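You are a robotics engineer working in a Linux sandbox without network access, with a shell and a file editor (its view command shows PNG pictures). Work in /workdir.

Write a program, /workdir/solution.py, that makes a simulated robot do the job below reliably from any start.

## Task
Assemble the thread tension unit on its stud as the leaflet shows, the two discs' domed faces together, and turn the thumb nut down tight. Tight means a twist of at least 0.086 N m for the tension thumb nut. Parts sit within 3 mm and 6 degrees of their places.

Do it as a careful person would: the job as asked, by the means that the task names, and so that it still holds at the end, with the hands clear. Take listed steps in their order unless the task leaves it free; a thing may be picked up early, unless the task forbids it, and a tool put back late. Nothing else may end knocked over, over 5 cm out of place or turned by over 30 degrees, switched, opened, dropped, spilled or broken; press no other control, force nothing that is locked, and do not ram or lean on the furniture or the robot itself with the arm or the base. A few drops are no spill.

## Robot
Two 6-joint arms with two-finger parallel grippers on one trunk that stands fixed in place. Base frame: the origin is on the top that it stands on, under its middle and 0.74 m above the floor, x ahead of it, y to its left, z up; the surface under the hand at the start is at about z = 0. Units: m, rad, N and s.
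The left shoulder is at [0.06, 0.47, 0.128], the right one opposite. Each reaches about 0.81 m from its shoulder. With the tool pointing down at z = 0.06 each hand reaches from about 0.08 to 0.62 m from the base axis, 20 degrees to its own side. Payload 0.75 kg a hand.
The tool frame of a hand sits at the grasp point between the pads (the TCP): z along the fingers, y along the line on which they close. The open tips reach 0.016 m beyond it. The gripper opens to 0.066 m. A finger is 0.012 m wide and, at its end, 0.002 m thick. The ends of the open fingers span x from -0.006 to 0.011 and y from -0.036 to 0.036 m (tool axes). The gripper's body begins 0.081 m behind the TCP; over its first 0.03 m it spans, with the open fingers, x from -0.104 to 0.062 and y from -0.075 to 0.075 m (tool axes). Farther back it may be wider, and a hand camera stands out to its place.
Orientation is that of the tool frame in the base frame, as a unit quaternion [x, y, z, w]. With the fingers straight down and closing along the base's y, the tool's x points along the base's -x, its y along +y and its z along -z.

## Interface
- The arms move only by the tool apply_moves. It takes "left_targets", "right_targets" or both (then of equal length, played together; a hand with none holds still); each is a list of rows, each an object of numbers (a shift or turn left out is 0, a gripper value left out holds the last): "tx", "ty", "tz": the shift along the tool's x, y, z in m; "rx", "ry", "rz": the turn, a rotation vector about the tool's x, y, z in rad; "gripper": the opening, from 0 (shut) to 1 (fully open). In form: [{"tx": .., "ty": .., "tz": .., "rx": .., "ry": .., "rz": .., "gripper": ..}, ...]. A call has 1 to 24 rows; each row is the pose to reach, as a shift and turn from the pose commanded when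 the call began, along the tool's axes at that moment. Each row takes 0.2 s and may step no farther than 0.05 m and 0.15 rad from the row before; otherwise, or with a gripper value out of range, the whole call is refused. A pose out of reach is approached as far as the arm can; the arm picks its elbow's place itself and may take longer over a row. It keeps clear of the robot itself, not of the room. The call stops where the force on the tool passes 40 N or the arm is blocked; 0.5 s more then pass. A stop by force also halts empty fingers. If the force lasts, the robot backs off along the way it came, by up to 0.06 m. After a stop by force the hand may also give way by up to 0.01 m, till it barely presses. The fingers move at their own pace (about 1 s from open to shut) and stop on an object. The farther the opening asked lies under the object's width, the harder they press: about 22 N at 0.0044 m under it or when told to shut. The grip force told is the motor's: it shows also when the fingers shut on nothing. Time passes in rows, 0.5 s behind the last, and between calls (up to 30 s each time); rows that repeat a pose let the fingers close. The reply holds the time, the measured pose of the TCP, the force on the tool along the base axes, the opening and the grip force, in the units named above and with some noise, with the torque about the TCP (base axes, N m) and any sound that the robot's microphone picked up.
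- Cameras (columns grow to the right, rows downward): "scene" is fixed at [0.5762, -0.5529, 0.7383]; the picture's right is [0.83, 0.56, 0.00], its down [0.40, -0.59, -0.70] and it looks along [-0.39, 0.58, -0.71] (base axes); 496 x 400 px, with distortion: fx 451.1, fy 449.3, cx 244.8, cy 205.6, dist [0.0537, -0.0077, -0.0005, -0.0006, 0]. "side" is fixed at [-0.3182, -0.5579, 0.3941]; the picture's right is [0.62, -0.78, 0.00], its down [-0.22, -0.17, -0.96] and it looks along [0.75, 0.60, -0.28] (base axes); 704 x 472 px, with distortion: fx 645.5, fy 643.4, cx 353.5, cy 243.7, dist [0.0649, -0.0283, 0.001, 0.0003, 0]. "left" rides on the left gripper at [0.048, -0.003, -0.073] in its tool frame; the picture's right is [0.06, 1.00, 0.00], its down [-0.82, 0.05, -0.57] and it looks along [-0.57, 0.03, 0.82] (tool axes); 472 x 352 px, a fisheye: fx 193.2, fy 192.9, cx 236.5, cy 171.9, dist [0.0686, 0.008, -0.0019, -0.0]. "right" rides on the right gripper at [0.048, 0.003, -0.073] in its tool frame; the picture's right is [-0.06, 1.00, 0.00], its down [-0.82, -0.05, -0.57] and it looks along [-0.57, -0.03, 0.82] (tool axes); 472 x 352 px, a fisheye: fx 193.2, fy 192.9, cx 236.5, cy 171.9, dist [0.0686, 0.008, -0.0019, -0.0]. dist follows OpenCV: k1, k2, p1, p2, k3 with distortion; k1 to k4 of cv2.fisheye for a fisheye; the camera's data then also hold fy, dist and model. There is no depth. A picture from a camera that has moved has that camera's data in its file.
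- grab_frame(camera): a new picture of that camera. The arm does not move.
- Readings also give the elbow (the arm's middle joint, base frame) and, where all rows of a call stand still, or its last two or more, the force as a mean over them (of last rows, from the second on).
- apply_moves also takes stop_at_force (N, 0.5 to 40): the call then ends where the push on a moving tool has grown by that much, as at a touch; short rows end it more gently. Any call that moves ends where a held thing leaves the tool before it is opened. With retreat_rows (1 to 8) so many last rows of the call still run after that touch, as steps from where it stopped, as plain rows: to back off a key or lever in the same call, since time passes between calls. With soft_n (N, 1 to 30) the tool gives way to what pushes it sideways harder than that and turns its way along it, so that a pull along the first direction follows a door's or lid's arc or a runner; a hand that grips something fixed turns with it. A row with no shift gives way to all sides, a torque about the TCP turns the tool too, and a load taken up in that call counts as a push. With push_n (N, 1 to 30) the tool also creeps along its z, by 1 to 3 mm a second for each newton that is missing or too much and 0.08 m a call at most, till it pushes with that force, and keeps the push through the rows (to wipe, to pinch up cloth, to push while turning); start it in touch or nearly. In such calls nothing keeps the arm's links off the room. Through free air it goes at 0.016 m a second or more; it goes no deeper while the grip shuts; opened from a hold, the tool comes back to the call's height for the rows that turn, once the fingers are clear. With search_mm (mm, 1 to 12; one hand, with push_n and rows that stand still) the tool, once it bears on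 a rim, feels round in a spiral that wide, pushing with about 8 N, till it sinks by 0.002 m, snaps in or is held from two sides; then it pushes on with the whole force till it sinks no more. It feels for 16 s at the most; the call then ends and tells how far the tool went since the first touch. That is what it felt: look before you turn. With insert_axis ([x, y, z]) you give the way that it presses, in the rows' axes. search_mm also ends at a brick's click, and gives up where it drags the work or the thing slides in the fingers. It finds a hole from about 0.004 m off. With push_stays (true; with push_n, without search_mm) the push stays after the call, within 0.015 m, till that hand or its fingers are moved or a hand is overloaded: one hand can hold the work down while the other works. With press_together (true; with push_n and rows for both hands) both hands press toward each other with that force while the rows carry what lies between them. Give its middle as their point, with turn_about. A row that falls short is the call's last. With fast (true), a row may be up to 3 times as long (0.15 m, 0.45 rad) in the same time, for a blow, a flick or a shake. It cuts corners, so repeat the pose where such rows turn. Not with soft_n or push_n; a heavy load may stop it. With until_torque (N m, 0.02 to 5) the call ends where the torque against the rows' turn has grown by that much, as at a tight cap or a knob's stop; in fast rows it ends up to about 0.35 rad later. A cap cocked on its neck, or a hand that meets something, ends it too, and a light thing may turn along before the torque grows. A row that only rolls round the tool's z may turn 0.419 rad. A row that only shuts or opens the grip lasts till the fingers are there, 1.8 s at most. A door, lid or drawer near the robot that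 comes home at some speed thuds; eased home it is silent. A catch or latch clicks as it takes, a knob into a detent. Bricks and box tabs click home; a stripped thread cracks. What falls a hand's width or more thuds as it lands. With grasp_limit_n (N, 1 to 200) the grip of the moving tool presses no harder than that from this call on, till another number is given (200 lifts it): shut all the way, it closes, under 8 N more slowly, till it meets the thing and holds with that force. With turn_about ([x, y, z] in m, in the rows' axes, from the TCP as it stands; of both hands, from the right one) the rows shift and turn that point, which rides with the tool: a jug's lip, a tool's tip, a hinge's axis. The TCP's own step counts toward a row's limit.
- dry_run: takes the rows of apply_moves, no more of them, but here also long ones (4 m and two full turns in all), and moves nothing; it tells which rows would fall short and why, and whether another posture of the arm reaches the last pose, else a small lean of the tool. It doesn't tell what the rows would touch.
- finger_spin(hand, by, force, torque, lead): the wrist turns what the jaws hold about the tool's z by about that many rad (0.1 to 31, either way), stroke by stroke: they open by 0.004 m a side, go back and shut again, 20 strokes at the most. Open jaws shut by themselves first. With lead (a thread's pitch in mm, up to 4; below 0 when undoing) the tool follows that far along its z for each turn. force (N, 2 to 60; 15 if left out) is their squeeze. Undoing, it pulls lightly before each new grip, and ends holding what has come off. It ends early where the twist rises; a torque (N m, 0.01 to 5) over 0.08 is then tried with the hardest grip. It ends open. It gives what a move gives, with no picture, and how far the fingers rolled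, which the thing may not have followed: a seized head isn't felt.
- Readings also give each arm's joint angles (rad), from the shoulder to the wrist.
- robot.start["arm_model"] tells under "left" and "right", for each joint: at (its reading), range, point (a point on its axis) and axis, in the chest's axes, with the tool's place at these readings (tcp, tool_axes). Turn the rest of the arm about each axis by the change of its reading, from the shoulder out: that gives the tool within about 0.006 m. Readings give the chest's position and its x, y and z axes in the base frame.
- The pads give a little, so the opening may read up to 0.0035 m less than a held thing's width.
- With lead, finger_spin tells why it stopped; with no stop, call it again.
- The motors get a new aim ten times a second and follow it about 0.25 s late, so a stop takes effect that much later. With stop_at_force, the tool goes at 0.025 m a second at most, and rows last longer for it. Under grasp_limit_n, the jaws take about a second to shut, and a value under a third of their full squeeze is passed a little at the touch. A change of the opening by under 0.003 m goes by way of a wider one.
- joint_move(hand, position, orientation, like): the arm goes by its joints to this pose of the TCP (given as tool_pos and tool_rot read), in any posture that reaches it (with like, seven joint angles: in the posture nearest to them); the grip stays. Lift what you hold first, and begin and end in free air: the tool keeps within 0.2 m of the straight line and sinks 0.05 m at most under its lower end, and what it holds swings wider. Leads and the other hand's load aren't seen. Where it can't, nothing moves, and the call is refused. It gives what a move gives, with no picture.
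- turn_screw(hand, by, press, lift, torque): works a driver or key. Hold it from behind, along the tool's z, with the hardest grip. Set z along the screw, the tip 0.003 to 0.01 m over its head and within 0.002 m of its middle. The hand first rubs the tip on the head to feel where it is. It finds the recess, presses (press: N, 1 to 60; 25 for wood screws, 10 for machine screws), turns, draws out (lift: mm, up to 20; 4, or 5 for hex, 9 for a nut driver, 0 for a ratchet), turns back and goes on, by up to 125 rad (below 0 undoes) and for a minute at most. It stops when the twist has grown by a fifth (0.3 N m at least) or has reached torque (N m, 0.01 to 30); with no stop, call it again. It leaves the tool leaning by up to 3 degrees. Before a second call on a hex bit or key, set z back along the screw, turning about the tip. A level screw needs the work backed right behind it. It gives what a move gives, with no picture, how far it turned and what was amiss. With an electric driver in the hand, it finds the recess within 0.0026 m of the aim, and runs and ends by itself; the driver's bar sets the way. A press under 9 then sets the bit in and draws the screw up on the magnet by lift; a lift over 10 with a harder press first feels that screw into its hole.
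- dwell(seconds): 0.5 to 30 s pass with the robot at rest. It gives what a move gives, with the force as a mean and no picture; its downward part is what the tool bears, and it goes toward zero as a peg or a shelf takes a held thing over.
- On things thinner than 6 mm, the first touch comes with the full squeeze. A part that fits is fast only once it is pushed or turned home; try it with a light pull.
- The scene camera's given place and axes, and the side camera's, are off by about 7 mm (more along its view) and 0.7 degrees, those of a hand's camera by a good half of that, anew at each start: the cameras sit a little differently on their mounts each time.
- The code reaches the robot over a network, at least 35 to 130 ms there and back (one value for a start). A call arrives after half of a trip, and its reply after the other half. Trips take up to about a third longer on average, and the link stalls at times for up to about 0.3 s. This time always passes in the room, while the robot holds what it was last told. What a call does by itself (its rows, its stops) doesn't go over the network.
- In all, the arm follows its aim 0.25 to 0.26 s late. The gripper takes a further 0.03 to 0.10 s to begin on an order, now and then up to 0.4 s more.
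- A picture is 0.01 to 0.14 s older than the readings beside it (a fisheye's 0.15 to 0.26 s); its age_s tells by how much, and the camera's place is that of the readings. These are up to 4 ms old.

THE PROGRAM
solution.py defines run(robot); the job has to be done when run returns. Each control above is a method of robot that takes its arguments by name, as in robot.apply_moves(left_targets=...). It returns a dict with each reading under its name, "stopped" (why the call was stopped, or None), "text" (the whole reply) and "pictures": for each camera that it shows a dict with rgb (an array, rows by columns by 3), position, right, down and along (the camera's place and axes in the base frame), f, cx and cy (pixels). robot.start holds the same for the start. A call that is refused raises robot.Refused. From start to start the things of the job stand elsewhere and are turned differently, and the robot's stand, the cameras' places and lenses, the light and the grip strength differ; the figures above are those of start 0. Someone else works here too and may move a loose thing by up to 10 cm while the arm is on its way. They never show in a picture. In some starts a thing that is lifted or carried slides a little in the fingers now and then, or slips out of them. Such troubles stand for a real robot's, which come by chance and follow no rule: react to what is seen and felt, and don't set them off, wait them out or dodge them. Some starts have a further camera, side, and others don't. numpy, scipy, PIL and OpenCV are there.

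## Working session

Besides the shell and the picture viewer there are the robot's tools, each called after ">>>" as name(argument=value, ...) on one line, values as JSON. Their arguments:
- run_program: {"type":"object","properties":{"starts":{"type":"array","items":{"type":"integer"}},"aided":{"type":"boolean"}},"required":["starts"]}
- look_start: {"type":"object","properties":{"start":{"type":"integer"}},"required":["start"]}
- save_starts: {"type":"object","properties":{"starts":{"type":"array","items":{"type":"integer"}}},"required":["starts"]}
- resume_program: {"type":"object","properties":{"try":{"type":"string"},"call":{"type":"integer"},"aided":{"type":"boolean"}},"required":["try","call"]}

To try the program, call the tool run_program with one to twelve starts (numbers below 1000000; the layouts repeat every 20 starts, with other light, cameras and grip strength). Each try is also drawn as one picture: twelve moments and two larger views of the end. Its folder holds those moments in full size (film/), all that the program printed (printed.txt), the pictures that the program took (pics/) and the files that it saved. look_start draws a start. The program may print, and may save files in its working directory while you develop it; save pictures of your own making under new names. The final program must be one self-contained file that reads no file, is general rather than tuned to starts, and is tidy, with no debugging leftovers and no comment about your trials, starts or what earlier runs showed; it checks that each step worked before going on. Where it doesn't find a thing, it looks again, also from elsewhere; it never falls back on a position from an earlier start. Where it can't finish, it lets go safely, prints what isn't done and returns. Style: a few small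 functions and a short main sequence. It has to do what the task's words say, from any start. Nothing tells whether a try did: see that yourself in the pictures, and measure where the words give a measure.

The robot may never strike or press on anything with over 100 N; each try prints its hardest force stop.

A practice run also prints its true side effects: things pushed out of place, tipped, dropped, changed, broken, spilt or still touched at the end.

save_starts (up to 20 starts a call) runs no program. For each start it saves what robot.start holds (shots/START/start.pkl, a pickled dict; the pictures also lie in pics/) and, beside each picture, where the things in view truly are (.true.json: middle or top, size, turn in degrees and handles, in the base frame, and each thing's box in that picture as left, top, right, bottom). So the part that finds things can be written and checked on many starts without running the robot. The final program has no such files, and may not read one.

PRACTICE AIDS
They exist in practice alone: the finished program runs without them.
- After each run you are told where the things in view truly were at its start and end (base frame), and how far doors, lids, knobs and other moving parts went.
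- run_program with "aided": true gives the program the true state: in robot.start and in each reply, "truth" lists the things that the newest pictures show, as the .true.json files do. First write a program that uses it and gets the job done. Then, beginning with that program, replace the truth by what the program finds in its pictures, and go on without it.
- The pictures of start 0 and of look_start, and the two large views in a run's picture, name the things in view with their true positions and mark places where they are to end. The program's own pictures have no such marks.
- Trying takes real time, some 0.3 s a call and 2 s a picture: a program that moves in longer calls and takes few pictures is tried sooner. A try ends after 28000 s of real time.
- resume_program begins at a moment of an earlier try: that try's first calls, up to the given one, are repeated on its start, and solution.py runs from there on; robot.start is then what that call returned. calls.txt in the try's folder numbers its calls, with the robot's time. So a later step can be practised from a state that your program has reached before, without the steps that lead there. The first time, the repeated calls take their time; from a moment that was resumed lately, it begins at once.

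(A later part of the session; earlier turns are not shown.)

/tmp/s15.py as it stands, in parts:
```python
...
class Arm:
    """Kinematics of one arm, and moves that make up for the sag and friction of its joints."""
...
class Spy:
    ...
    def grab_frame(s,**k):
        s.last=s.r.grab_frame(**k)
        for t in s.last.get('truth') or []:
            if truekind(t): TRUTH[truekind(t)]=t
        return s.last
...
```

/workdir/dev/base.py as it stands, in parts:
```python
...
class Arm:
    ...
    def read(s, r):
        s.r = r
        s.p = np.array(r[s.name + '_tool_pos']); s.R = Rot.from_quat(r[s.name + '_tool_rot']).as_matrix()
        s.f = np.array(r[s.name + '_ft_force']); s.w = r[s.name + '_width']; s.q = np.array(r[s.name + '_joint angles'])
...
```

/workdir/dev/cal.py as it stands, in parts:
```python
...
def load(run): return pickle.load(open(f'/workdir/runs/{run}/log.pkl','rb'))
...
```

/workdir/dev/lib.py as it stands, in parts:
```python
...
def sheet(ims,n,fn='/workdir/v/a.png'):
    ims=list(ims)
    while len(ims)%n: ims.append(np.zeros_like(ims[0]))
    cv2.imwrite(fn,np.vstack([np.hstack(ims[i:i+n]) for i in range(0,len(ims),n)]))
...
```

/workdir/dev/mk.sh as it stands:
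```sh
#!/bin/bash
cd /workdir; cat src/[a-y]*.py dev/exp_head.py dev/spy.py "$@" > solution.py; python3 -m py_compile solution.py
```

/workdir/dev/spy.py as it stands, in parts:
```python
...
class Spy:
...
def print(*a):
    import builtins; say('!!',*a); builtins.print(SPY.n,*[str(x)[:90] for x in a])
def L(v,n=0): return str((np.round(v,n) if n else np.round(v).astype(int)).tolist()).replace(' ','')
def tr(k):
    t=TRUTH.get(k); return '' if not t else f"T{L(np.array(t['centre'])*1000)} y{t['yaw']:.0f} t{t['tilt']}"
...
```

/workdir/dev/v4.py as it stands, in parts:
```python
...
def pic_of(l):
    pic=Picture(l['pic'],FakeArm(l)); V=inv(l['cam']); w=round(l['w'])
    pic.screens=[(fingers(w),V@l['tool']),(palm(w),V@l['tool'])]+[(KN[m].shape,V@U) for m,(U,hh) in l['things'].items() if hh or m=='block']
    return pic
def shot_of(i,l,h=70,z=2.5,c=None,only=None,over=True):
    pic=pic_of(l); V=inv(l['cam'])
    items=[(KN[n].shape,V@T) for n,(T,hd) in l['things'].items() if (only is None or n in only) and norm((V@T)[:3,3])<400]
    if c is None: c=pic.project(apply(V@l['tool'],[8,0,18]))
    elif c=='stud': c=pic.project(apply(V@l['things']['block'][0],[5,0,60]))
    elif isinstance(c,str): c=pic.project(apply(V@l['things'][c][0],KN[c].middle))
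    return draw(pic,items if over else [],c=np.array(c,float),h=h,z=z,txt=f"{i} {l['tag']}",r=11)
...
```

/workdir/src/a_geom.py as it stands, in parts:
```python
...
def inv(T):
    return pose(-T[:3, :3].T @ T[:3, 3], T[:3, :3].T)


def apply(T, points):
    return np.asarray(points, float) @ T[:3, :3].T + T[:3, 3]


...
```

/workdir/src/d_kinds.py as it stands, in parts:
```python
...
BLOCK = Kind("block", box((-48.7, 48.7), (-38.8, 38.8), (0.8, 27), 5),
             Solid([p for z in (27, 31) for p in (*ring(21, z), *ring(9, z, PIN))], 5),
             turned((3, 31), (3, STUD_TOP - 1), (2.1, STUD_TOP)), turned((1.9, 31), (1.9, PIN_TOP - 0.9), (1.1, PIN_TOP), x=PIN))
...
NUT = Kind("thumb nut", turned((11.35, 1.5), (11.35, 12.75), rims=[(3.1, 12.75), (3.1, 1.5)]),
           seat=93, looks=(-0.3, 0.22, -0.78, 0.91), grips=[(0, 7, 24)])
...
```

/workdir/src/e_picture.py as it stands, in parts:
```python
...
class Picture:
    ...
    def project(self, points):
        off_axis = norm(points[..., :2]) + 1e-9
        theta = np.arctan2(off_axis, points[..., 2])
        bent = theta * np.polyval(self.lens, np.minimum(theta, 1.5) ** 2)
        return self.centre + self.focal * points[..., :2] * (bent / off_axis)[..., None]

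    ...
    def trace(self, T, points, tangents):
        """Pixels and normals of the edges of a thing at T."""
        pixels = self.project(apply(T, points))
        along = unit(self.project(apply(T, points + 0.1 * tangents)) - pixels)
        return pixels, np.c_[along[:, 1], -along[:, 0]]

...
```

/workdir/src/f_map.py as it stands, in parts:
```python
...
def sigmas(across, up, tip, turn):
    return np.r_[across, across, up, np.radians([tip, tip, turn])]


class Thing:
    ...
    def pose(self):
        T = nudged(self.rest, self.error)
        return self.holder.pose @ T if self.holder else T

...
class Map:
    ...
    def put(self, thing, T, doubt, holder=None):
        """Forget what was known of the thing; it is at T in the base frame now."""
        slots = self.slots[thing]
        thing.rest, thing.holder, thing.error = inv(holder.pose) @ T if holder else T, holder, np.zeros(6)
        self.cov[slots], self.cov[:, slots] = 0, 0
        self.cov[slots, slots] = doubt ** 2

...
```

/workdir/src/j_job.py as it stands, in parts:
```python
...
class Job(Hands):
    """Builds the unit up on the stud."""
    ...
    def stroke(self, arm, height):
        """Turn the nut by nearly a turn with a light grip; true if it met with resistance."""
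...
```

```bash
cd /workdir; for s in 1 2 3 6 10 15 18; do echo "-- $s"; sed -n '/== thumb nut/,$p' runs/023_start$s/trace.txt | grep "twist\|stop\|nut z\|!!\|SEAT" | awk '/nut z/{printf "%s(%s/%s) ",$5,$6,$7; next} /stop/{printf "STOP "; next} {print}' | sed 's/Trel\[[-0-9]*,[-0-9]*,\([0-9]*\)\]/\1/g' | cut -c1-420 | head -24; done
```

```text
-- 1
 584   #156 SEAT 40 0.73 best 42 0.74 [1,0,99] y0 t1 99 t0 want 93 T[317,28,64] y122 t0
95.8(s65/99) 97.3(s70/98) 97.0(s75/97) 96.5(s77/96) 96.4(s76/95) 95.1(s71/94) 94.7(s78/93) 93.8(s73/93) STOP 94.0(s80/93)  662   twist 36 0.022 T[317,29,112] y-95 t0 T[317,29,64] y122 t0
 669   twist 0 0.172 T[316,29,112] y-111 t0 T[316,29,64] y121 t0
 669 !! The tension unit is assembled and the thumb nut is tight.
-- 2
 577   #160 SEAT 41 0.74 best 41 0.74 [0,0,100] y0 t1 100 t0 want 93 T[268,15,64] y-79 t0
96.8(s67/100) 97.8(s79/98) 97.0(s80/98) 96.6(s72/96) 95.8(s72/96) 94.8(s77/94) 94.2(s78/94) STOP 93.7(s71/94)  644   twist 36 0.023 T[267,16,112] y-128 t0 T[267,16,64] y-79 t0
 652   twist 0 0.051 T[267,16,112] y-145 t0 T[267,16,64] y-79 t0
 659   twist 0 0.043 T[267,16,112] y-161 t0 T[267,16,64] y-79 t0
 666   twist 0 0.038 T[267,16,112] y-175 t0 T[267,16,64] y-79 t0
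 677   twist 0 0.086 T[267,16,112] y169 t0 T[267,16,64] y-79 t0
 684   twist 0 0.156 T[267,16,112] y152 t0 T[267,16,64] y-79 t0
 691   twist 0 0.178 T[267,16,112] y148 t0 T[267,16,64] y-79 t0
 691 !! The tension unit is assembled and the thumb nut is tight.
-- 3
 666   #176 SEAT 31 0.67 best 33 0.69 [0,1,99] y0 t2 99 t0 want 93 T[403,51,64] y177 t0
96.2(s83/99) STOP 97.8(s68/98) 98.3(s74/97) 97.7(s79/96) 97.0(s69/96) 96.6(s74/95) 95.5(s70/94) STOP 94.9(s73/93)  743   twist 36 0.017 T[401,53,112] y-111 t0 T[401,53,64] y177 t0
 751   twist 0 0.012 T[401,53,112] y-127 t0 T[401,53,64] y177 t0
 764   twist 0 0.035 T[401,53,112] y-144 t0 T[401,53,64] y177 t0
 775   twist 0 0.015 T[401,53,112] y-160 t0 T[401,53,64] y177 t0
 784   twist 0 0.027 T[401,53,112] y-177 t0 T[401,53,64] y177 t0
 795   twist 0 0.035 T[401,53,112] y168 t0 T[401,53,64] y177 t0
 803   twist 0 0.046 T[401,54,112] y151 t0 T[401,54,64] y178 t0
 803 !! Trying again: the thumb nut does not come tight.
 809   #186 SEAT 36 0.69 best 37 0.70 [0,0,94] y0 t1 93 t0 want 93 T[401,54,64] y178 t0
93.4(s82/93) STOP 94.0(s70/93)  836   twist 36 0.014 T[401,54,112] y6 t0 T[401,54,64] y177 t0
 847   twist 0 0.163 T[400,54,112] y-9 t0 T[400,54,64] y177 t0
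 847 !! The tension unit is assembled and the thumb nut is tight.
-- 6
 638   #164 SEAT 28 0.63 best 31 0.66 [0,0,99] y0 t1 99 t0 want 93 T[404,24,64] y-93 t0
96.1(s82/99) 97.6(s73/98) 98.1(s77/97) 96.5(s78/96) STOP 98.4(s72/96) 94.5(s74/94) 93.8(s77/94) STOP 93.0(s76/94)  723   twist 36 0.006 T[402,25,112] y-161 t0 T[402,25,64] y-94 t0
 735   twist 0 0.044 T[402,25,112] y-178 t0 T[402,25,64] y-94 t0
 747   twist 0 0.078 T[401,26,112] y165 t0 T[401,26,64] y-95 t0
 760   twist 0 0.057 T[401,26,112] y158 t0 T[401,26,64] y-95 t0
 772   twist 0 0.172 T[401,26,112] y148 t0 T[401,26,64] y-95 t0
 772 !! The tension unit is assembled and the thumb nut is tight.
-- 10
 659   #197 SEAT 33 0.67 best 33 0.67 [0,0,99] y-0 t1 100 t0 want 93 T[240,44,64] y-131 t0
97.3(s75/100) 97.9(s73/98) 97.6(s75/98) 96.5(s75/96) 95.7(s76/96) 95.1(s74/94) 94.4(s75/94) STOP 94.0(s73/94)  726   twist 36 0.019 T[240,45,112] y-86 t0 T[240,45,64] y-131 t0
 735   twist 0 0.185 T[239,45,112] y-101 t0 T[239,45,64] y-132 t0
 735 !! The tension unit is assembled and the thumb nut is tight.
-- 15
 611   #158 SEAT 38 0.71 best 38 0.72 [0,0,98] y-0 t0 99 t0 want 93 T[389,26,64] y-111 t0
96.1(s69/99) 98.0(s65/98) 97.6(s73/97) 96.3(s66/96) 96.3(s73/95) 96.4(s68/95) 94.4(s69/94) 94.6(s67/93) STOP 94.6(s0/94)  700   twist 36 0.05 T[394,5,112] y35 t0 T[394,5,64] y-103 t0
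 711   twist 0 -0.006 T[402,1,112] y32 t0 T[402,1,64] y-107 t0
 721   twist 0 -0.004 T[408,-1,114] y31 t3 T[406,0,66] y-107 t3
 734   twist 0 0.067 T[408,-1,114] y31 t3 T[406,0,66] y-107 t3
 749   twist 0 0.02 T[408,-1,113] y30 t3 T[406,-1,66] y-107 t3
 763   twist 0 0.028 T[405,-1,112] y30 t1 T[405,0,65] y-107 t1
 777   twist 0 0.015 T[406,-1,112] y30 t1 T[405,-1,65] y-107 t1
 777 !! Trying again: the thumb nut does not come tight.
 783   #169 SEAT -21 0.23 best -14 0.25 [0,0,93] y-0 t0 94 t0 want 93 T[404,-1,64] y-107 t0
 783 !! Trying again: the thumb nut is not on the stud.
 834 !! Trying again: the block is not in sight.
1039 !! Trying again: the thumb nut is not in sight.
1174 !! Trying again: the thumb nut is not in sight.
1319 !! Trying again: the thumb nut is not in sight.
1465 !! Trying again: the thumb nut is not in sight.
1609 !! Giving up, as the thumb nut is not in sight. Not done: thumb nut.
-- 18
 946   #231 SEAT 37 0.71 best 37 0.71 [0,1,99] y0 t0 98 t11 want 93 T[172,-199,60] y-100 t11
96.9(s60/98) 98.7(s61/97) 98.7(s55/96) 97.6(s67/96) 97.1(s67/94) 96.0(s63/93) 95.2(s70/92) 94.4(s68/92) STOP 94.1(s62/92) 1020   twist 36 0.018 T[160,-200,107] y68 t11 T[169,-200,60] y-97 t11
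1031   twist 0 0.14 T[160,-200,107] y53 t11 T[169,-200,60] y-97 t11
1041   twist 0 0.183 T[160,-200,107] y50 t11 T[169,-200,60] y-97 t11
1041 !! The tension unit is assembled and the thumb nut is tight.
```

```bash
cd /workdir; grep "exam" runs/023_start17/trace.txt | cut -c1-150 | head -14; grep "exam \[1[89]" runs/023_start17/trace.txt | cut -c1-150 ; for s in 1 3 6 10; do grep "exam" runs/023_start$s/trace.txt | grep "guard\|barrel\|beehi.* t\|nut" | cut -c1-150; done
```

```text
  67   #27 exam [454,236] spring barrel [453,236,22] t0 T[453,235,21] y-86 t0 | sprin 62 0.77; stop  5 0.46;
 113   #39 exam [264,206] check spring [274,205,26] t0 T[274,205,25] y0 t0 | check 34 0.65; upper -12 0.29;
 197   #57 exam [266,-144] release washer [264,-144,23] t0 T[265,-145,23] y-90 t0 | relea 44 0.81; thumb 24 0.57;
 207   #60 exam [198,-94] thumb nut [198,-95,19] t0 T[199,-96,19] y-145 t0 | thumb 49 0.75; relea 16 0.54;
 248   #77 exam [266,280] | stop / -4 0.36; stop  -7 0.32;
 259   #80 exam [264,-224] | stop / -3 0.35; stop  -9 0.29;
 270   #83 exam [356,140] lower disc [355,140,23] t0 T[355,140,23] y-90 t0 | lower 47 0.79; upper 42 0.79;
 280   #86 exam [356,220] upper disc [355,220,24] t0 T[355,220,23] y-90 t180 | upper 97 0.92; lower 88 0.92;
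 320   #103 exam [266,206] | relea -8 0.32; upper/ -16 0.22;
 330   #106 exam [194,278] | relea -5 0.36; lower -6 0.36;
 341   #109 exam [354,-158] numbered dial [354,-159,18] t0 T[355,-160,18] y-90 t0 | numbe 72 0.80; lower 28 0.63;
 352   #112 exam [266,282] | stop / -5 0.34; stop  -9 0.31;
 363   #115 exam [266,-298] stop washer [265,-300,23] t0 T[265,-300,23] y-90 t0 | stop  31 0.74; beehi 19 0.65;
 373   #118 exam [266,-224] | stop / -2 0.38; stop  -4 0.35;
 207   #60 exam [198,-94] thumb nut [198,-95,19] t0 T[199,-96,19] y-145 t0 | thumb 49 0.75; relea 16 0.54;
 330   #106 exam [194,278] | relea -5 0.36; lower -6 0.36;
 486   #161 exam [194,278] | relea -5 0.35; thumb/ -5 0.38;
 588   #201 exam [194,278] | relea -4 0.36; upper -5 0.35;
 690   #241 exam [194,278] | thumb -5 0.36; threa -6 0.37;
 792   #281 exam [194,278] | lower -3 0.37; upper -4 0.36;
 894   #321 exam [194,278] | threa -2 0.39; lower -4 0.37;
 996   #361 exam [194,278] | thumb/ -6 0.34; upper -8 0.33;
1098   #401 exam [194,278] | lower -4 0.37; upper -5 0.36;
  68   #27 exam [308,266] spring barrel [307,265,20] t0 T[306,267,21] y131 t0 | sprin 64 0.79; upper 6 0.46;
 198   #58 exam [180,14] thread guard [182,14,13] t19 T[180,18,14] y6 t19 | threa/ 64 0.79; lower 15 0.52;
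 405   #111 exam [440,-150] beehive spring [443,-152,21] t0 T[441,-148,19] y45 t0 | beehi 29 0.73; stop  17 0.60;
 543   #147 exam [206,-148] thumb nut [207,-148,19] t0 T[204,-146,19] y28 t0 | thumb 49 0.75;
  73   #28 exam [204,28] spring barrel [205,29,21] t0 T[211,31,21] y-117 t0 | sprin 57 0.75; upper 10 0.47;
 198   #58 exam [296,-92] thumb nut [296,-93,19] t0 T[300,-92,19] y6 t0 | thumb 31 0.62; relea 15 0.54;
 259   #81 exam [184,216] thread guard [179,210,13] t28 T[184,213,13] y-115 t28 | threa/ 68 0.81; threa 5 0.43;
 485   #132 exam [198,-68] beehive spring [201,-66,19] t0 T[205,-65,19] y-75 t0 | beehi 20 0.63; stop  11 0.54;
  82   #29 exam [168,-158] spring barrel [165,-158,10] t136 T[169,-157,10] y-160 t134 | sprin/ 35 0.72; lower/ 7 0.50;
 229   #64 exam [244,-58] thumb nut [243,-59,20] t0 T[248,-58,19] y-171 t0 | thumb 38 0.67; relea 13 0.51;
 250   #70 exam [148,86] thread guard [148,83,7] t0 T[154,86,7] y32 t0 | threa 77 0.80; lower 33 0.61;
 451   #121 exam [258,72] beehive spring [260,70,19] t0 T[266,72,19] y-137 t0 | beehi 28 0.72; stop  21 0.65;
  70   #27 exam [362,-64] spring barrel [362,-64,20] t0 T[368,-66,21] y-89 t0 | sprin 55 0.74; upper 7 0.46;
 190   #59 exam [340,290] thread guard [336,285,18] t0 T[339,285,19] y-140 t0 | threa 83 0.83; lower 35 0.68;
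 400   #113 exam [190,-230] beehive spring [193,-229,19] t0 T[197,-231,19] y-134 t0 | beehi 21 0.64; stop  11 0.52;
 453   #135 exam [218,-68] beehive spring [218,-67,19] t0 T[223,-69,19] y-149 t0 | beehi 19 0.62; stop  11 0.53;
 627   #188 exam [178,-164] thumb nut [179,-164,10] t30 T[184,-166,9] y77 t29 | thumb/ 29 0.64; thumb -2 0.39;
```

```bash
cd /workdir; python3 dev/v4.py 023_start17 104-106,159-160 50 x - a; python3 - <<'E'
exec(open('/workdir/dev/v4.py').read().split("if __name__")[0])
log=pickle.load(open('/workdir/runs/023_start17/log.pkl','rb')); ims=[]
for i in (104,105,106,159,160):
    l=log[i]; pic=pic_of(l); ims.append(shot_of(i,l,45,160/45,c=pic.project(apply(inv(l['cam']),[190,273,14])),over=False))
sheet(ims,5)
E
sed -n '/nut z 94.6/,/SEAT/p' runs/023_start15/trace.txt | cut -c1-150 | head -30; sed -n '/== thumb nut/,$p' runs/023_start15/trace.txt | grep "nut z" | cut -c1-90; grep "drawn\|survey" runs/023_start15/trace.txt | head -3
```

```text
 684   #166 nut z 94.6 s67 Trel[0,0,93] t0 T[388,27,64] y-111 t0
 690   stop
 691   #167 nut z 94.6 s0 Trel[0,0,94] t0 T[395,5,64] y-103 t0
 700   twist 36 0.05 T[394,5,112] y35 t0 T[394,5,64] y-103 t0
 711   twist 0 -0.006 T[402,1,112] y32 t0 T[402,1,64] y-107 t0
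 721   twist 0 -0.004 T[408,-1,114] y31 t3 T[406,0,66] y-107 t3
 734   twist 0 0.067 T[408,-1,114] y31 t3 T[406,0,66] y-107 t3
 749   twist 0 0.02 T[408,-1,113] y30 t3 T[406,-1,66] y-107 t3
 763   twist 0 0.028 T[405,-1,112] y30 t1 T[405,0,65] y-107 t1
 777   twist 0 0.015 T[406,-1,112] y30 t1 T[405,-1,65] y-107 t1
 777 !! Trying again: the thumb nut does not come tight.
 783   #169 SEAT -21 0.23 best -14 0.25 [0,0,93] y-0 t0 Trel[0,0,94] t0 want 93 T[404,-1,64] y-107 t0
 616   #159 nut z 96.1 s69 Trel[0,0,99] t0 T[389,26,64] y-111 t0
 629   #160 nut z 98.0 s65 Trel[0,0,98] t0 T[389,26,64] y-111 t0
 639   #161 nut z 97.6 s73 Trel[0,0,97] t0 T[389,26,64] y-111 t0
 645   #162 nut z 96.3 s66 Trel[0,0,96] t0 T[388,26,64] y-111 t0
 656   #163 nut z 96.3 s73 Trel[0,0,95] t0 T[388,26,64] y-111 t0
 664   #164 nut z 96.4 s68 Trel[0,0,95] t0 T[388,27,64] y-111 t0
 672   #165 nut z 94.4 s69 Trel[0,0,94] t0 T[388,27,64] y-111 t0
 684   #166 nut z 94.6 s67 Trel[0,0,93] t0 T[388,27,64] y-111 t0
 691   #167 nut z 94.6 s0 Trel[0,0,94] t0 T[395,5,64] y-103 t0
  57 survey: 13 spots; block [405,-12,12] y-109 t0 T[408,-10,64] y-109 t0 cpu 27
  73 drawn [387,23,12] y-111 t0 T[389,26,64] y-111 t0
 896 survey: 7 spots; block [403,-4,12] y-108 t0 T[404,-1,64] y-107 t0 cpu 320Traceback (most recent call last):
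  File "<stdin>", line 4, in <module>
  File "<string>", line 14, in shot_of
ValueError: The truth value of an array with more than one element is ambiguous. Use a.any() or a.all()
```

View /workdir/v/a.png

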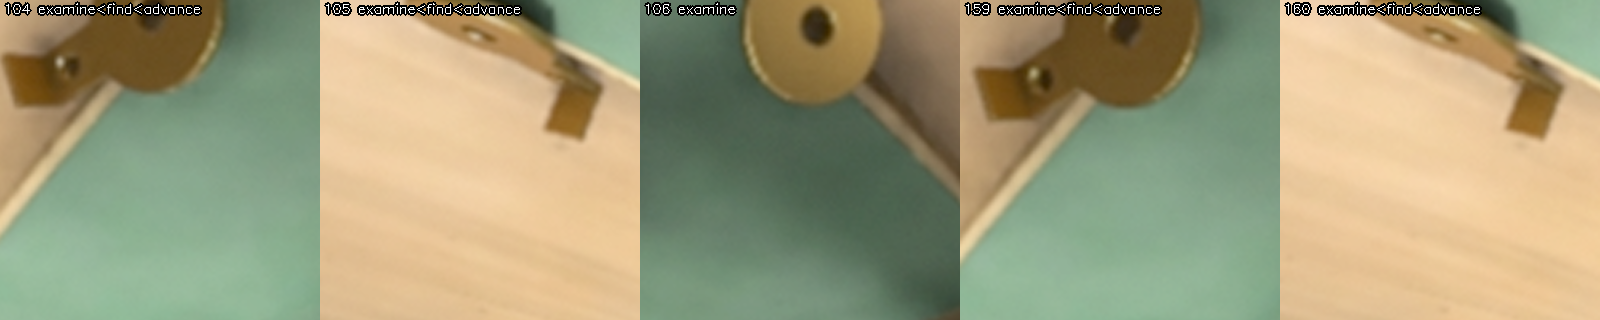

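```bash
cd /workdir; sed -n '674,702p' runs/023_start15/calls.txt | tr '\n' ';'; echo; python3 - <<'E'
import pickle,numpy as np
np.set_printoptions(precision=2,suppress=True,linewidth=150)
log=pickle.load(open('runs/023_start15/log.pkl','rb'))
for i in range(163,169): l=log[i]; print(i,l['n'],l['arm'],l['reading'],l['tool'][:3,3],l['w'])
E
python3 dev/v4.py 023_start15 164-168 70 x - a; ls runs/023_start15/film | head -20
```

```text
674 1414.5 s joint_move;675 1415.5 s apply_moves;676 1416.5 s apply_moves;677 1417.3 s joint_move;678 1418.3 s apply_moves;679 1419.3 s apply_moves;680 1421.7 s apply_moves;681 1425.9 s apply_moves;682 1427.1 s apply_moves;683 1430.5 s apply_moves;684 1430.5 s grab_frame;685 1431.8 s apply_moves;686 1433.8 s apply_moves;687 1439.4 s apply_moves;688 1440.2 s joint_move;689 1441.4 s apply_moves;690 1444.8 s apply_moves;691 1444.8 s grab_frame;692 1446.9 s apply_moves;693 1447.7 s joint_move;694 1448.6 s apply_moves;695 1449.6 s apply_moves;696 1451.2 s apply_moves;697 1452.8 s apply_moves;698 1454.3 s apply_moves;699 1455.3 s apply_moves;700 1455.4 s grab_frame;701 1456.8 s apply_moves;702 1457.7 s apply_moves;
163 656 left [-0.94  0.97  0.5   0.04  1.67 -2.69] [387.75  24.1  132.  ] 36.0
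164 664 left [-0.95  0.97  0.51  0.04  1.66 -2.68] [386.45  23.88 127.78] 36.3
165 672 left [-0.94  0.99  0.49  0.04  1.67 -2.69] [388.61  23.3  125.32] 36.1
166 684 left [-0.94  0.97  0.51  0.04  1.66 -2.69] [387.22  24.26 128.72] 36.1
167 691 left [-0.94  0.97  0.5   0.05  1.65 -2.69] [394.04  24.19 133.75] 35.9
168 780 left [-1.07  0.74  0.9   0.42  1.29 -1.05] [388.35  21.65 153.73] 65.9
00_0s.png
01_87s.png
02_158s.png
03_360s.png
04_696s.png
05_957s.png
06_1314s.png
07_1620s.png
08_2214s.png
09_3029s.png
10_3361s.png
11_3890s.png
```

View /workdir/v/a.png

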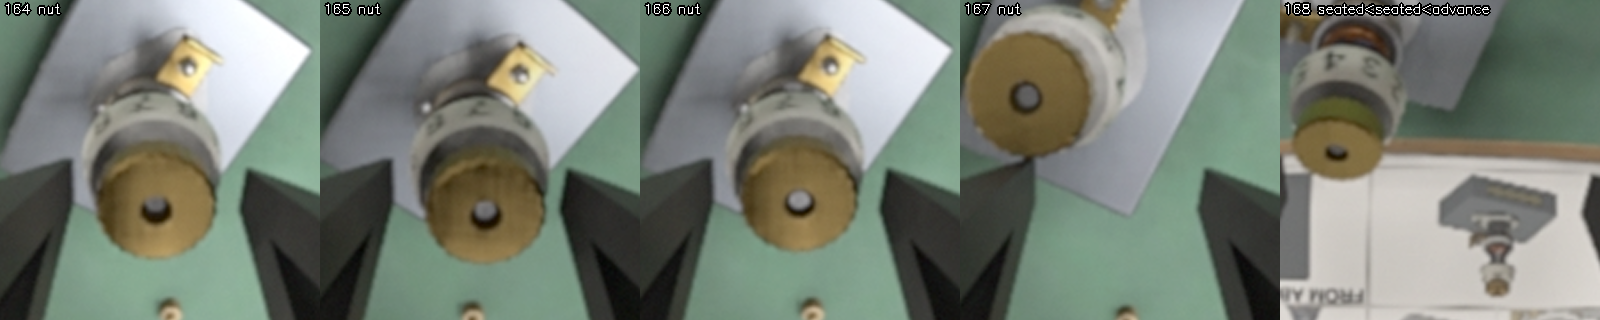

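```bash
cd /workdir; cat dev/resume.py; cat dev/last.sh; cat > /tmp/r.py <<'E'
def run(robot):
    global SPY
    import builtins
    SPY=Spy(robot)
    start=pickle.load(open('/workdir/runs/023_start15/start.pkl','rb')); now=robot.start
    SPY.start=start
    J=Job(SPY); log=pickle.load(open('/workdir/runs/023_start15/log.pkl','rb')); l=log[166]
    A=J.arms[0]; A.error=l['error'].copy()
    for a in J.arms: a.note(now) if a.name+'_tool_pos' in now else None
    A.reading=l['reading']
    J.map.put(J.block,l['things']['block'][0],sigmas(.3,.1,.1,.3))
    def P(t,r=None): builtins.print(t,L(A.pose[:3,3],1),L(A.reading,2),'aim',A.aim is not None and L(A.aim[:3,3],1),'F',L(A.force),'tw',round(A.twist,3),'w',round(A.width,1),r and r['stopped'])
    n0=Arm.note
    def note(s,r): n0(s,r); P('n',r); return r
    Arm.note=note
    for i in range(3):
        J.stroke(A,94.6); SPY.grab_frame(camera='left'); builtins.print(tr(BLOCK),tr(NUT))
E
dev/mk.sh /tmp/r.py
```

```text
def restore(robot,run,n,index=-1):
    "Job as it was at a look of an earlier log"
    st=pickle.load(open(f'/workdir/shots/{n}/start.pkl','rb')); log=pickle.load(open(f'/workdir/runs/{run}/log.pkl','rb'))
    real=robot.start; robot.start=st; J=Job(robot); robot.start=real; log=log[:index%len(log)+1]
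    for A in J.arms:
        A.note(real); A.error=[l for l in log if l['arm']==A.name][-1]['error'].copy(); s=J.map.slots[A]; J.map.cov[s[:12],s[:12]]*=.01; J.map.posture[A]=A.reading
    for th in J.map.things:
        if th.kind.name in log[-1]['things']:
            T,h=log[-1]['things'][th.kind.name]
            J.map.put(th,T,sigmas(.5,.2,.1,.5),{None:None,'block':J.block,'left':J.arms[0],'right':J.arms[1]}[h]); th.grip=th.kind.grips[0] if th.kind.grips else None
    J.busy=[A for A in J.arms if A.name==log[-1]['arm']][0]
    return J
#!/bin/bash
ls -d /workdir/runs/* | tail -${1:-1}
```

>>> resume_program(try="023_start15", call=684, aided=true)

```text
start 15: the program ran to its end; ended at 1469 s after 26 calls; force stops 0; side effects: none; picture: runs/024_start15/film.png
truly, at the start (base frame, m): tension stud block middle [0.408, -0.01, 0.064], turned -109.0 degrees; spring barrel middle [0.283, 0.162, 0.021], turned -151.0 degrees; check spring middle [0.274, 0.205, 0.025], turned 0.0 degrees; thread guard middle [0.115, 0.012, 0.007], turned 178.0 degrees; tension disc middle [0.355, 0.14, 0.023], turned -90.0 degrees; tension disc middle [0.355, 0.22, 0.023], turned -90.0 degrees; release washer middle [0.265, -0.145, 0.023], turned -90.0 degrees; beehive spring middle [0.172, -0.267, 0.007], turned -175.0 degrees; stop washer middle [0.265, -0.3, 0.023], turned -90.0 degrees; numbered dial middle [0.355, -0.16, 0.018], turned -90.0 degrees; tension thumb nut middle [0.147, -0.212, 0.007], turned 112.0 degrees; tension unit board middle [0.35, -0.01, 0.014], turned -90.0 degrees; tension unit leaflet middle [0.62, 0.028, 0.133], turned -91.0 degrees; blue shorts middle [0.296, -0.545, 0.031]; grey mending basket middle [0.31, -0.544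, 0.03], turned -90.0 degrees
truly, at the end (base frame, m): tension stud block middle [0.388, 0.027, 0.064], turned -112.0 degrees; spring barrel middle [0.388, 0.027, 0.052], turned 158.0 degrees; check spring middle [0.385, 0.018, 0.057], turned -112.0 degrees; thread guard middle [0.385, 0.02, 0.067], turned -112.0 degrees; tension disc middle [0.388, 0.027, 0.065], turned -141.0 degrees; tension disc middle [0.388, 0.027, 0.069], turned -150.0 degrees; release washer middle [0.389, 0.027, 0.073], turned -79.0 degrees; beehive spring middle [0.171, -0.26, 0.007], turned -162.0 degrees; stop washer middle [0.389, 0.027, 0.077], turned -72.0 degrees; numbered dial middle [0.331, -0.225, 0.018], turned -86.0 degrees; tension thumb nut middle [0.388, 0.027, 0.112], turned 51.0 degrees; tension unit board middle [0.35, -0.01, 0.014], turned -90.0 degrees; tension unit leaflet middle [0.62, 0.028, 0.133], turned -91.0 degrees; blue shorts middle [0.296, -0.545, 0.031]; grey mending basket middle [0.31, -0.544, 0.03], turned -90.0 degrees; folded blue shorts middle [0.07, -0.722, 0.023], turned -90.0 degrees
 24.6 stopped in row 6 (left hand): the torque grew by the amount asked; the commanded pose is now the measured one
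n [390.9,24.3,127.2] [-0.94,0.98,0.51,0.04,1.65,-1.3] aim False F [0,0,1] tw 0.014 w 24.6 None
n [391.4,23.9,126.7] [-0.94,0.98,0.51,0.05,1.65,-1.3] aim [394.2,27.5,141.5] F [5,-6,2] tw 0.017 w 36.4 None
n [391.0,23.8,127.1] [-0.94,0.98,0.51,0.04,1.65,-2.69] aim [394.2,27.5,141.5] F [-3,4,-2] tw 0.022 w 36.4 None
T[389,27,64] y-112 t0 T[389,27,112] y57 t0
n [387.7,23.8,124.6] [-0.94,0.98,0.51,0.04,1.65,-2.68] aim [394.2,27.5,141.5] F [5,-8,1] tw -0.054 w 36.4 None
n [388.2,23.1,129.9] [-0.94,0.98,0.5,0.04,1.66,-2.68] aim [388.1,28.0,147.5] F [7,-8,2] tw 0.015 w 36.4 None
n [388.5,23.3,128.0] [-0.94,0.98,0.51,0.04,1.66,-2.68] aim False F [4,-6,3] tw 0.026 w 36.4 None
n [388.0,24.0,127.1] [-0.94,0.97,0.51,0.04,1.66,-2.68] aim [391.5,26.4,144.1] F [5,-7,1] tw -0.035 w 36.4 None
n [387.0,25.8,125.8] [-0.94,0.97,0.52,0.04,1.66,-2.68] aim [390.3,29.6,147.5] F [5,-7,0] tw -0.046 w 24.7 None
n [388.7,27.7,126.1] [-0.94,0.97,0.52,0.04,1.67,-2.32] aim [390.3,29.6,147.5] F [-4,4,0] tw 0.045 w 24.2 stopped in row 3 (left hand): the torque grew by the amount asked; the commanded pose is now the measured one
n [388.6,27.9,128.0] [-0.94,0.97,0.51,0.04,1.67,-2.32] aim False F [-6,8,-6] tw -0.025 w 24.1 None
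n [388.6,27.5,129.5] [-0.94,0.97,0.51,0.04,1.67,-2.32] aim [392.1,30.9,140.2] F [-5,6,-2] tw -0.004 w 36.2 None
n [388.9,27.1,129.2] [-0.94,0.97,0.51,0.04,1.67,-2.69] aim [392.1,30.9,140.2] F [3,-4,2] tw 0.034 w 36.2 None
T[388,27,64] y-112 t0 T[388,27,112] y53 t0
n [387.5,24.3,124.9] [-0.94,0.97,0.52,0.04,1.65,-2.68] aim [392.1,30.9,140.2] F [-2,3,0] tw -0.03 w 36.2 None
n [387.8,24.5,126.6] [-0.94,0.97,0.52,0.04,1.66,-2.68] aim [389.0,26.7,129.9] F [-6,8,-2] tw 0.013 w 36.2 None
n [387.5,24.2,126.6] [-0.94,0.97,0.51,0.04,1.66,-2.68] aim [390.4,26.5,133.8] F [1,-2,5] tw 0.005 w 24.5 None
n [388.8,25.0,127.0] [-0.94,0.98,0.51,0.05,1.66,-1.94] aim [390.4,26.5,133.8] F [-2,2,-1] tw 0.056 w 24.8 stopped in row 4 (left hand): the torque grew by the amount asked; the commanded pose is now the measured one
n [388.8,25.0,127.1] [-0.94,0.98,0.51,0.05,1.66,-1.95] aim False F [-4,5,-4] tw -0.019 w 24.3 None
n [388.9,25.0,130.2] [-0.94,0.98,0.5,0.04,1.67,-1.94] aim [392.1,28.2,141.2] F [4,-4,1] tw -0.003 w 36.5 None
n [388.8,24.9,124.8] [-0.94,0.98,0.52,0.05,1.66,-2.7] aim [392.1,28.2,141.2] F [2,-4,0] tw 0.014 w 36.5 None
T[388,27,64] y-112 t0 T[388,27,112] y51 t0
```

```bash
cd /workdir; sed -n '/== check spring/,/== lower disc/p' runs/023_start18/trace.txt | cut -c1-140; sed -n '/== beehive/,/survey/p' runs/023_start10/trace.txt | cut -c1-150
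```

```text
 103 == check spring cpu 38 real 228
 104       miss left [1,1,-10] rise<travel q [-1.3,1.1,0.4,-0.4,1.2,1.0]
 115   #39 exam [266,204] check spring [275,203,24] t0 T[274,205,25] y0 t0 | check 34 0.67; lower -9 0.33;
 117   pick left x0 lean 30 turn -180 tool t30 > #42 w15.9
 130    #43 bring  [0.9,-0.1,16.0] sw31 s68 w14.6 at t1 T[275,204,49] y0 t0
 134    #44 fit    [0.7,-0.1,16.0] sw31 s71 rel[-0.6,0.8,138.7] t0 y-1 Trel[3,-18,135] t11 y0
 135       miss left [1,1,-8] arrive<thread q [-1.4,1.1,0.4,-0.0,1.1,-2.8]
 143    #45 thread [0.6,-0.1,16.0] sw31 s69 rel[-0.2,-2.4,103.6] t0 y-1 Trel[2,-13,101] t11 y0
 147    #46 thread [0.5,-0.0,16.1] sw30 s76 rel[-0.2,-0.6,109.8] t0 y-0 Trel[2,-12,107] t12 y1
 151    #47 sink   [0.5,-0.0,16.2] sw30 s69 rel[0.1,-1.9,99.1] t0 y-0 Trel[2,-11,96] t12 y1
 158    #48 sink   [0.5,-0.0,16.2] sw30 s78 rel[-0.2,-1.0,89.6] t1 y-0 Trel[1,-9,87] t12 y1
 163    #49 sink   [0.5,-0.0,16.2] sw30 s76 rel[-0.0,-1.6,79.0] t2 y-1 Trel[1,-7,76] t13 y1
 170    #50 sink   [0.5,-0.0,16.3] sw30 s77 rel[-0.6,-1.1,69.8] t3 y0 Trel[0,-6,67] t13 y2 ~-1
 179    #51 sink   [0.7,-0.0,16.4] sw28 s78 rel[0.1,-2.8,57.6] t2 y-0 Trel[0,-4,55] t13 y1
 180       miss left [-1,0,-8] arrive<thread q [-1.4,1.1,0.4,-0.0,1.1,-2.8]
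 182       miss left [0,1,-9] arrive<thread q [-1.4,1.1,0.5,-0.0,1.1,-2.8]
 185       miss left [0,2,-8] arrive<thread q [-1.4,1.1,0.5,-0.0,1.1,-2.8]
 188    #52 thread [2.5,0.0,15.2] sw11 s78 rel[0.6,-0.5,58.7] t16 y2 Trel[0,-2,58] t16 y-1 ~6
 194    #53 sink   [2.5,0.0,15.3] sw10 s63 rel[1.0,-0.7,46.6] t16 y0 Trel[0,0,46] t16 y-1
 195 !! Trying again: the check spring has swung too far in the fingers.
 196    #54 bring  [2.6,-0.0,15.4] sw10 s68 rel[0.5,-1.1,47.2] t16 y1 Trel[-1,-1,46] t14 y1
 197       miss left [0,-1,-9] rise<travel q [-1.4,1.1,0.4,0.0,1.2,-2.8]
 205   put down [280,-2,12] y-0 t0
 209   pick right x0 lean 0 turn 180 tool t0 > #57 w14.9
 224    #58 bring  [2.9,-0.2,17.3] sw0 s66 w14.9 at t1 T[289,-2,36] y7 t1
 227    #59 fit    [2.8,-0.1,17.4] sw0 s58 rel[-0.7,-2.2,138.4] t0 y-1 Trel[3,-20,135] t12 y1
 231    #60 thread [2.8,-0.1,17.5] sw0 s66 rel[-0.9,-0.8,109.9] t0 y0 Trel[1,-12,108] t13 y1
 239    #61 sink   [2.6,-0.0,17.6] sw1 s62 rel[-0.1,-1.3,99.3] t1 y0 Trel[1,-11,97] t13 y1
 245    #62 sink   [2.5,0.0,17.6] sw2 s65 rel[0.0,-1.6,89.6] t2 y0 Trel[2,-10,88] t13 y0
 248    #63 sink   [2.4,0.0,17.7] sw2 s72 rel[0.6,-2.0,80.3] t4 y0 Trel[1,-8,79] t14 y-1
 252    #64 sink   [2.4,-0.0,17.7] sw2 s69 rel[1.0,-1.9,69.4] t6 y0 Trel[1,-6,69] t15 y-1
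 260    #65 sink   [2.5,-0.0,17.7] sw1 s67 rel[0.7,-2.3,60.1] t8 y-0 Trel[1,-5,60] t16 y-1
 262    #66 thread [2.4,0.0,17.7] sw2 s64 rel[-0.9,-0.4,59.3] t1 y-0 Trel[-1,-2,58] t13 y0
 270    #67 sink   [2.4,0.0,17.6] sw2 s56 rel[0.8,-0.7,48.4] t1 y1 Trel[1,-1,48] t13 y0
 275    #68 sink   [2.5,-0.0,17.6] sw0 s58 rel[0.2,-0.5,45.6] t3 y-0 Trel[0,0,45] t13 y-1
 284   #70 SEAT 25 0.67 best 25 0.67 [1,-1,42] y1 t1 Trel[0,1,40] t12 y1 want 41 T[174,-200,61] y-101 t12
 284 == thread guard cpu 97 real 595
 295   #73 exam [220,-42] | thumb/ -15 0.28; relea/ -15 0.27;
 305   #76 exam [264,-146] release washer [264,-145,21] t0 T[265,-145,23] y-90 t0 | relea 36 0.73; thumb 19 0.54;
 316   #79 exam [112,176] thread guard [110,178,6] t0 T[108,178,7] y117 t0 | threa 74 0.78; lower 26 0.60;
 318   pick left x28.7 lean 30 turn -180 tool t30 > #82 w11.1
 330    #83 bring  [-24.8,0.2,5.5] sw31 s84 w11.1 at t1 T[108,176,30] y117 t0
 333    #84 fit    [-24.8,0.2,5.3] sw31 s84 rel[2.2,1.1,137.9] t8 y2 Trel[4,-18,138] t16 y-1
 336       miss left [0,0,-9] arrive<thread q [-1.4,1.1,0.4,-0.1,1.0,-2.7]
 342    #85 thread [-24.5,0.2,4.4] sw33 s81 rel[-0.6,-0.1,109.7] t4 y1 Trel[1,-13,110] t14 y-1
 347    #86 sink   [-24.4,0.1,3.9] sw35 s88 rel[-0.6,-0.8,100.9] t3 y-0 Trel[1,-12,100] t15 y-2
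 352    #87 sink   [-24.4,0.1,3.9] sw35 s87 rel[0.1,-0.7,91.2] t3 y0 Trel[2,-10,92] t15 y-2 ~4
 361    #88 sink   [-14.7,0.1,-7.6] sw63 s77 rel[0.2,-0.2,95.8] t30 y1 Trel[3,-10,90] t32 y6
 361 !! Trying again: the thread guard has swung too far in the fingers.
 362    #89 bring  [-14.8,0.1,-7.6] sw63 s80 rel[0.3,-0.2,95.6] t30 y2 Trel[3,-10,90] t32 y6
 363       miss left [4,2,-37] rise<travel q [-1.4,1.1,0.4,-0.0,1.0,-2.7]
 370   put down [295,-2,39] y-179 t63
 372   pick left x28.7 lean 40 turn 0 tool t23
 373 !! Trying again: the thread guard is not where it was.
 403 survey: 14 spots; block [182,-200,8] y-102 t11 T[174,-200,61] y-101 t11 cpu 168
 412   #107 exam [286,-108] thumb nut [286,-109,17] t0 T[287,-109,19] y49 t0 | thumb 37 0.66; relea 12 0.51;
 423   #110 exam [310,0] thread guard [304,-1,17] t0 T[304,0,19] y-180 t0 | threa 83 0.83; lower 35 0.68;
 426   pick left x28.7 lean 30 turn 0 tool t30 > #113 w11.4
 441    #114 bring  [32.1,-0.0,3.7] sw-30 s72 w11.4 at t0 T[304,1,38] y-179 t0
 444    #115 fit    [32.3,-0.0,3.3] sw-30 s77 rel[3.8,-0.6,134.1] t11 y2 Trel[4,-19,132] t18 y-1
 450    #116 thread [32.3,-0.1,3.1] sw-30 s80 rel[-1.7,0.3,111.9] t8 y1 Trel[-1,-13,110] t15 y-1
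 458    #117 sink   [29.8,1.5,-1.9] sw-40 s75 rel[-1.5,-1.0,98.9] t6 y-3 Trel[1,-11,96] t17 y-3 ~-1
 466    #118 sink   [28.8,1.4,-3.5] sw-44 s77 rel[-0.5,-0.0,86.3] t8 y0 Trel[2,-9,84] t17 y2
 474    #119 sink   [29.1,1.3,-3.1] sw-43 s46 rel[-0.4,0.2,77.2] t9 y1 Trel[2,-7,74] t17 y3 ~8
 483    #120 sink   [27.2,1.3,-6.4] sw-50 s73 rel[-0.0,-0.4,66.3] t18 y1 Trel[2,-5,62] t24 y4
 483 !! Trying again: the thread guard has swung too far in the fingers.
 484    #121 bring  [27.2,1.4,-6.3] sw-50 s69 rel[0.1,-0.3,66.1] t18 y0 Trel[2,-5,62] t24 y4
 485       miss left [-1,0,-10] rise<travel q [-1.5,1.1,0.4,0.1,1.0,0.3]
 492   put down [205,-1,35] y-4 t50
 493   pick left x28.7 lean 40 turn 0 tool t10
 494 !! Trying again: the thread guard is not where it was.
 523 survey: 13 spots; block [183,-200,8] y-101 t11 T[173,-199,61] y-101 t11 cpu 209
 532   #139 exam [194,-2] thread guard [200,-1,17] t0 T[200,-1,19] y-1 t0 | threa 58 0.71; lower 21 0.57;
 536   pick left x28.7 lean 30 turn 0 tool t30 > #142 w11.3
 548    #143 bring  [32.0,0.2,3.1] sw-30 s78 w11.3 at t1 T[200,-2,39] y-1 t0
 550       miss left [-1,1,-10] travel<travel q [-1.4,1.0,0.4,-0.0,0.9,0.3]
 551    #144 fit    [32.0,0.2,3.3] sw-30 s79 rel[2.8,-2.6,125.6] t11 y2 Trel[5,-18,124] t17 y-1
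 557    #145 thread [32.0,0.2,3.4] sw-30 s80 rel[-0.5,-0.1,111.6] t8 y1 Trel[1,-13,110] t15 y0 ~-2
 566    #146 sink   [32.0,0.2,3.2] sw-31 s81 rel[-1.0,-0.6,91.2] t7 y-0 Trel[1,-11,88] t15 y-1
 574    #147 sink   [31.6,0.3,2.3] sw-33 s78 rel[0.1,-0.5,82.1] t5 y-0 Trel[1,-7,80] t15 y-1 ~2
 583    #148 sink   [31.6,0.4,2.2] sw-33 s79 rel[-0.3,-0.5,69.9] t5 y-0 Trel[1,-5,68] t16 y-1 ~2
 592    #149 sink   [31.2,0.5,1.1] sw-36 s55 rel[-1.6,-3.4,54.6] t8 y-0 Trel[0,-2,52] t18 y0
 593       miss left [1,1,-13] arrive<thread q [-1.4,1.2,0.3,-0.1,1.0,0.4]
 601    #150 thread [31.2,0.7,1.1] sw-36 s76 rel[0.5,0.0,68.0] t0 y-0 Trel[1,-3,66] t11 y0 ~-1
 610    #151 sink   [29.9,1.2,-2.5] sw-43 s78 rel[-1.1,-0.1,54.7] t10 y-2 Trel[1,-2,52] t16 y1
 612       miss left [1,0,-10] rise<let_go q [-1.4,1.1,0.3,-0.0,1.0,0.3]
 614       miss left [1,2,-9] rise<travel q [-1.4,1.1,0.4,-0.0,1.0,0.3]
 619       miss left [1,1,-8] rise<travel q [-1.5,1.1,0.4,0.4,1.2,-1.1]
 623   #153 SEAT 24 0.57 best 50 0.77 [-1,0,50] y1 t5 Trel[1,-1,48] t14 y2 want 49.5 T[173,-199,61] y-101 t11
 623 == lower disc cpu 236 real 1401
 390 == beehive spring cpu 149 real 899
 400   #113 exam [190,-230] beehive spring [193,-229,19] t0 T[197,-231,19] y-134 t0 | beehi 21 0.64; stop  11 0.52;
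 402   pick right x0 lean 0 turn 60 tool t0 > #116 w19.5
 410    #117 bring  [3.5,-0.1,16.0] sw-1 s73 w19.4 at t1 T[201,-231,45] y-132 t0
 411    STOP stopped in row 11 (right hand): the held thing left the tool; the commanded pose is now the measured one
 411 !! Trying again: the right arm was stopped: stopped in row 11 (right hand): the held thing left the tool; the commanded pose is now the measured 
 413 !! Trying again: the beehive spring has slipped out of the fingers.
 444 survey: 10 spots; block [234,45,12] y-131 t0 T[240,44,64] y-131 t0 cpu 164
```

```bash
cd /workdir; cat > dev/st.py <<'E'
import sys,re,glob
for d in sorted(sum((glob.glob('/workdir/runs/'+a+'*') for a in sys.argv[1:]),[])):
    try: T=open(d+'/trace.txt').read().split('\n')
    except: continue
    o=d.split('/')[-1][4:].replace('start','')+': '; seg=[]
    for l in T:
        if ' == ' in l or ' end cpu' in l: seg.append([l])
        elif seg: seg[-1].append(l)
    for a,b in zip(seg,seg[1:]):
        n=int(b[0].split()[0])-int(a[0].split()[0]); name=a[0].split()[2][:3]
        sw=[int(m) for l in a for m in re.findall(r' sw(-?\d+)',l)]; th=sum(' thread [' in l for l in a); tb=sum('!! Try' in l for l in a)
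        se=re.findall(r'SEAT (-?\d+) ([\d.]+)',' '.join(a))
        o+=f"{name} {n}"+(f" sw{sw[0]}>{max(sw,key=lambda s:abs(s-sw[0]))}" if sw and max(abs(s-sw[0]) for s in sw)>6 else '')+(f' th{th}' if th>1+(name in('che','thr')) else '')+(f' !{tb}' if tb else '')+(f" s{se[-1][0]}/{se[-1][1][2:]}" if se else '')+'; '
    print(o,T[-2][5:])
E
python3 dev/st.py 023
```

```text
1: cpu 58; spr 45 s28/69; che 84 s28/73; thr 75 s44/74; low 50 s0/00; upp 29 s64/90; rel 53 s24/74; bee 43 s21/71; sto 53 s18/70; num 43 s62/84; thu 139 s40/73;  end cpu 194 real 1453
10: cpu 60; spr 46 s21/64; che 73 s34/82; thr 69 s45/74; low 50 s0/00; upp 47 s68/92; rel 45 s26/74; bee 99 !2 s16/64; sto 41 s13/64; num 87 s52/77; thu 121 s33/67;  end cpu 234 real 1645
15: cpu 73; spr 44 s27/69; che 90 s17/61; thr 86 s42/73; low 59 s0/00; upp 30 s61/86; rel 48 s21/75; bee 44 s16/64; sto 50 s11/60; num 42 s49/77; thu 1045 !7 s-21/23;  end cpu 450 real 3342
17: cpu 58; spr 44 s27/67; che 83 s21/66; thr 915 !7;  end cpu 1573 real 3860
18: cpu 59; spr 44 s39/81; che 181 sw31>0 th5 !1 s25/67; thr 339 sw31>-50 th4 !4 s24/57; low 56 s0/00; upp 53 s46/78; rel 35 sw0>14 s27/75; bee 54 s14/60; sto 47 s15/66; num 50 s39/69; thu 126 s37/71;  end cpu 308 real 2281
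2: cpu 59; spr 41 s31/71; che 79 s31/76; thr 98 sw-41>1 s46/74; low 51 s0/00; upp 30 s68/92; rel 45 s26/74; bee 42 s22/72; sto 42 s18/74; num 43 s57/84; thu 164 s41/74;  end cpu 195 real 1582
3: cpu 62; spr 47 s39/75; che 77 s33/79; thr 142 s63/85; low 62 s30/76; upp 39 s59/86; rel 45 s17/68; bee 46 s12/58; sto 43 s11/61; num 55 th2 s51/82; thu 232 th2 !1 s36/69;  end cpu 274 real 1932
6: cpu 72; spr 74 sw140>0 s35/76; che 71 s33/82; thr 88 sw1>-8 s46/78; low 53 s0/00; upp 37 s60/86; rel 44 th2 s23/74; bee 56 th2 s19/69; sto 55 s12/63; num 53 s43/74; thu 172 s28/63;  end cpu 219 real 1707
```

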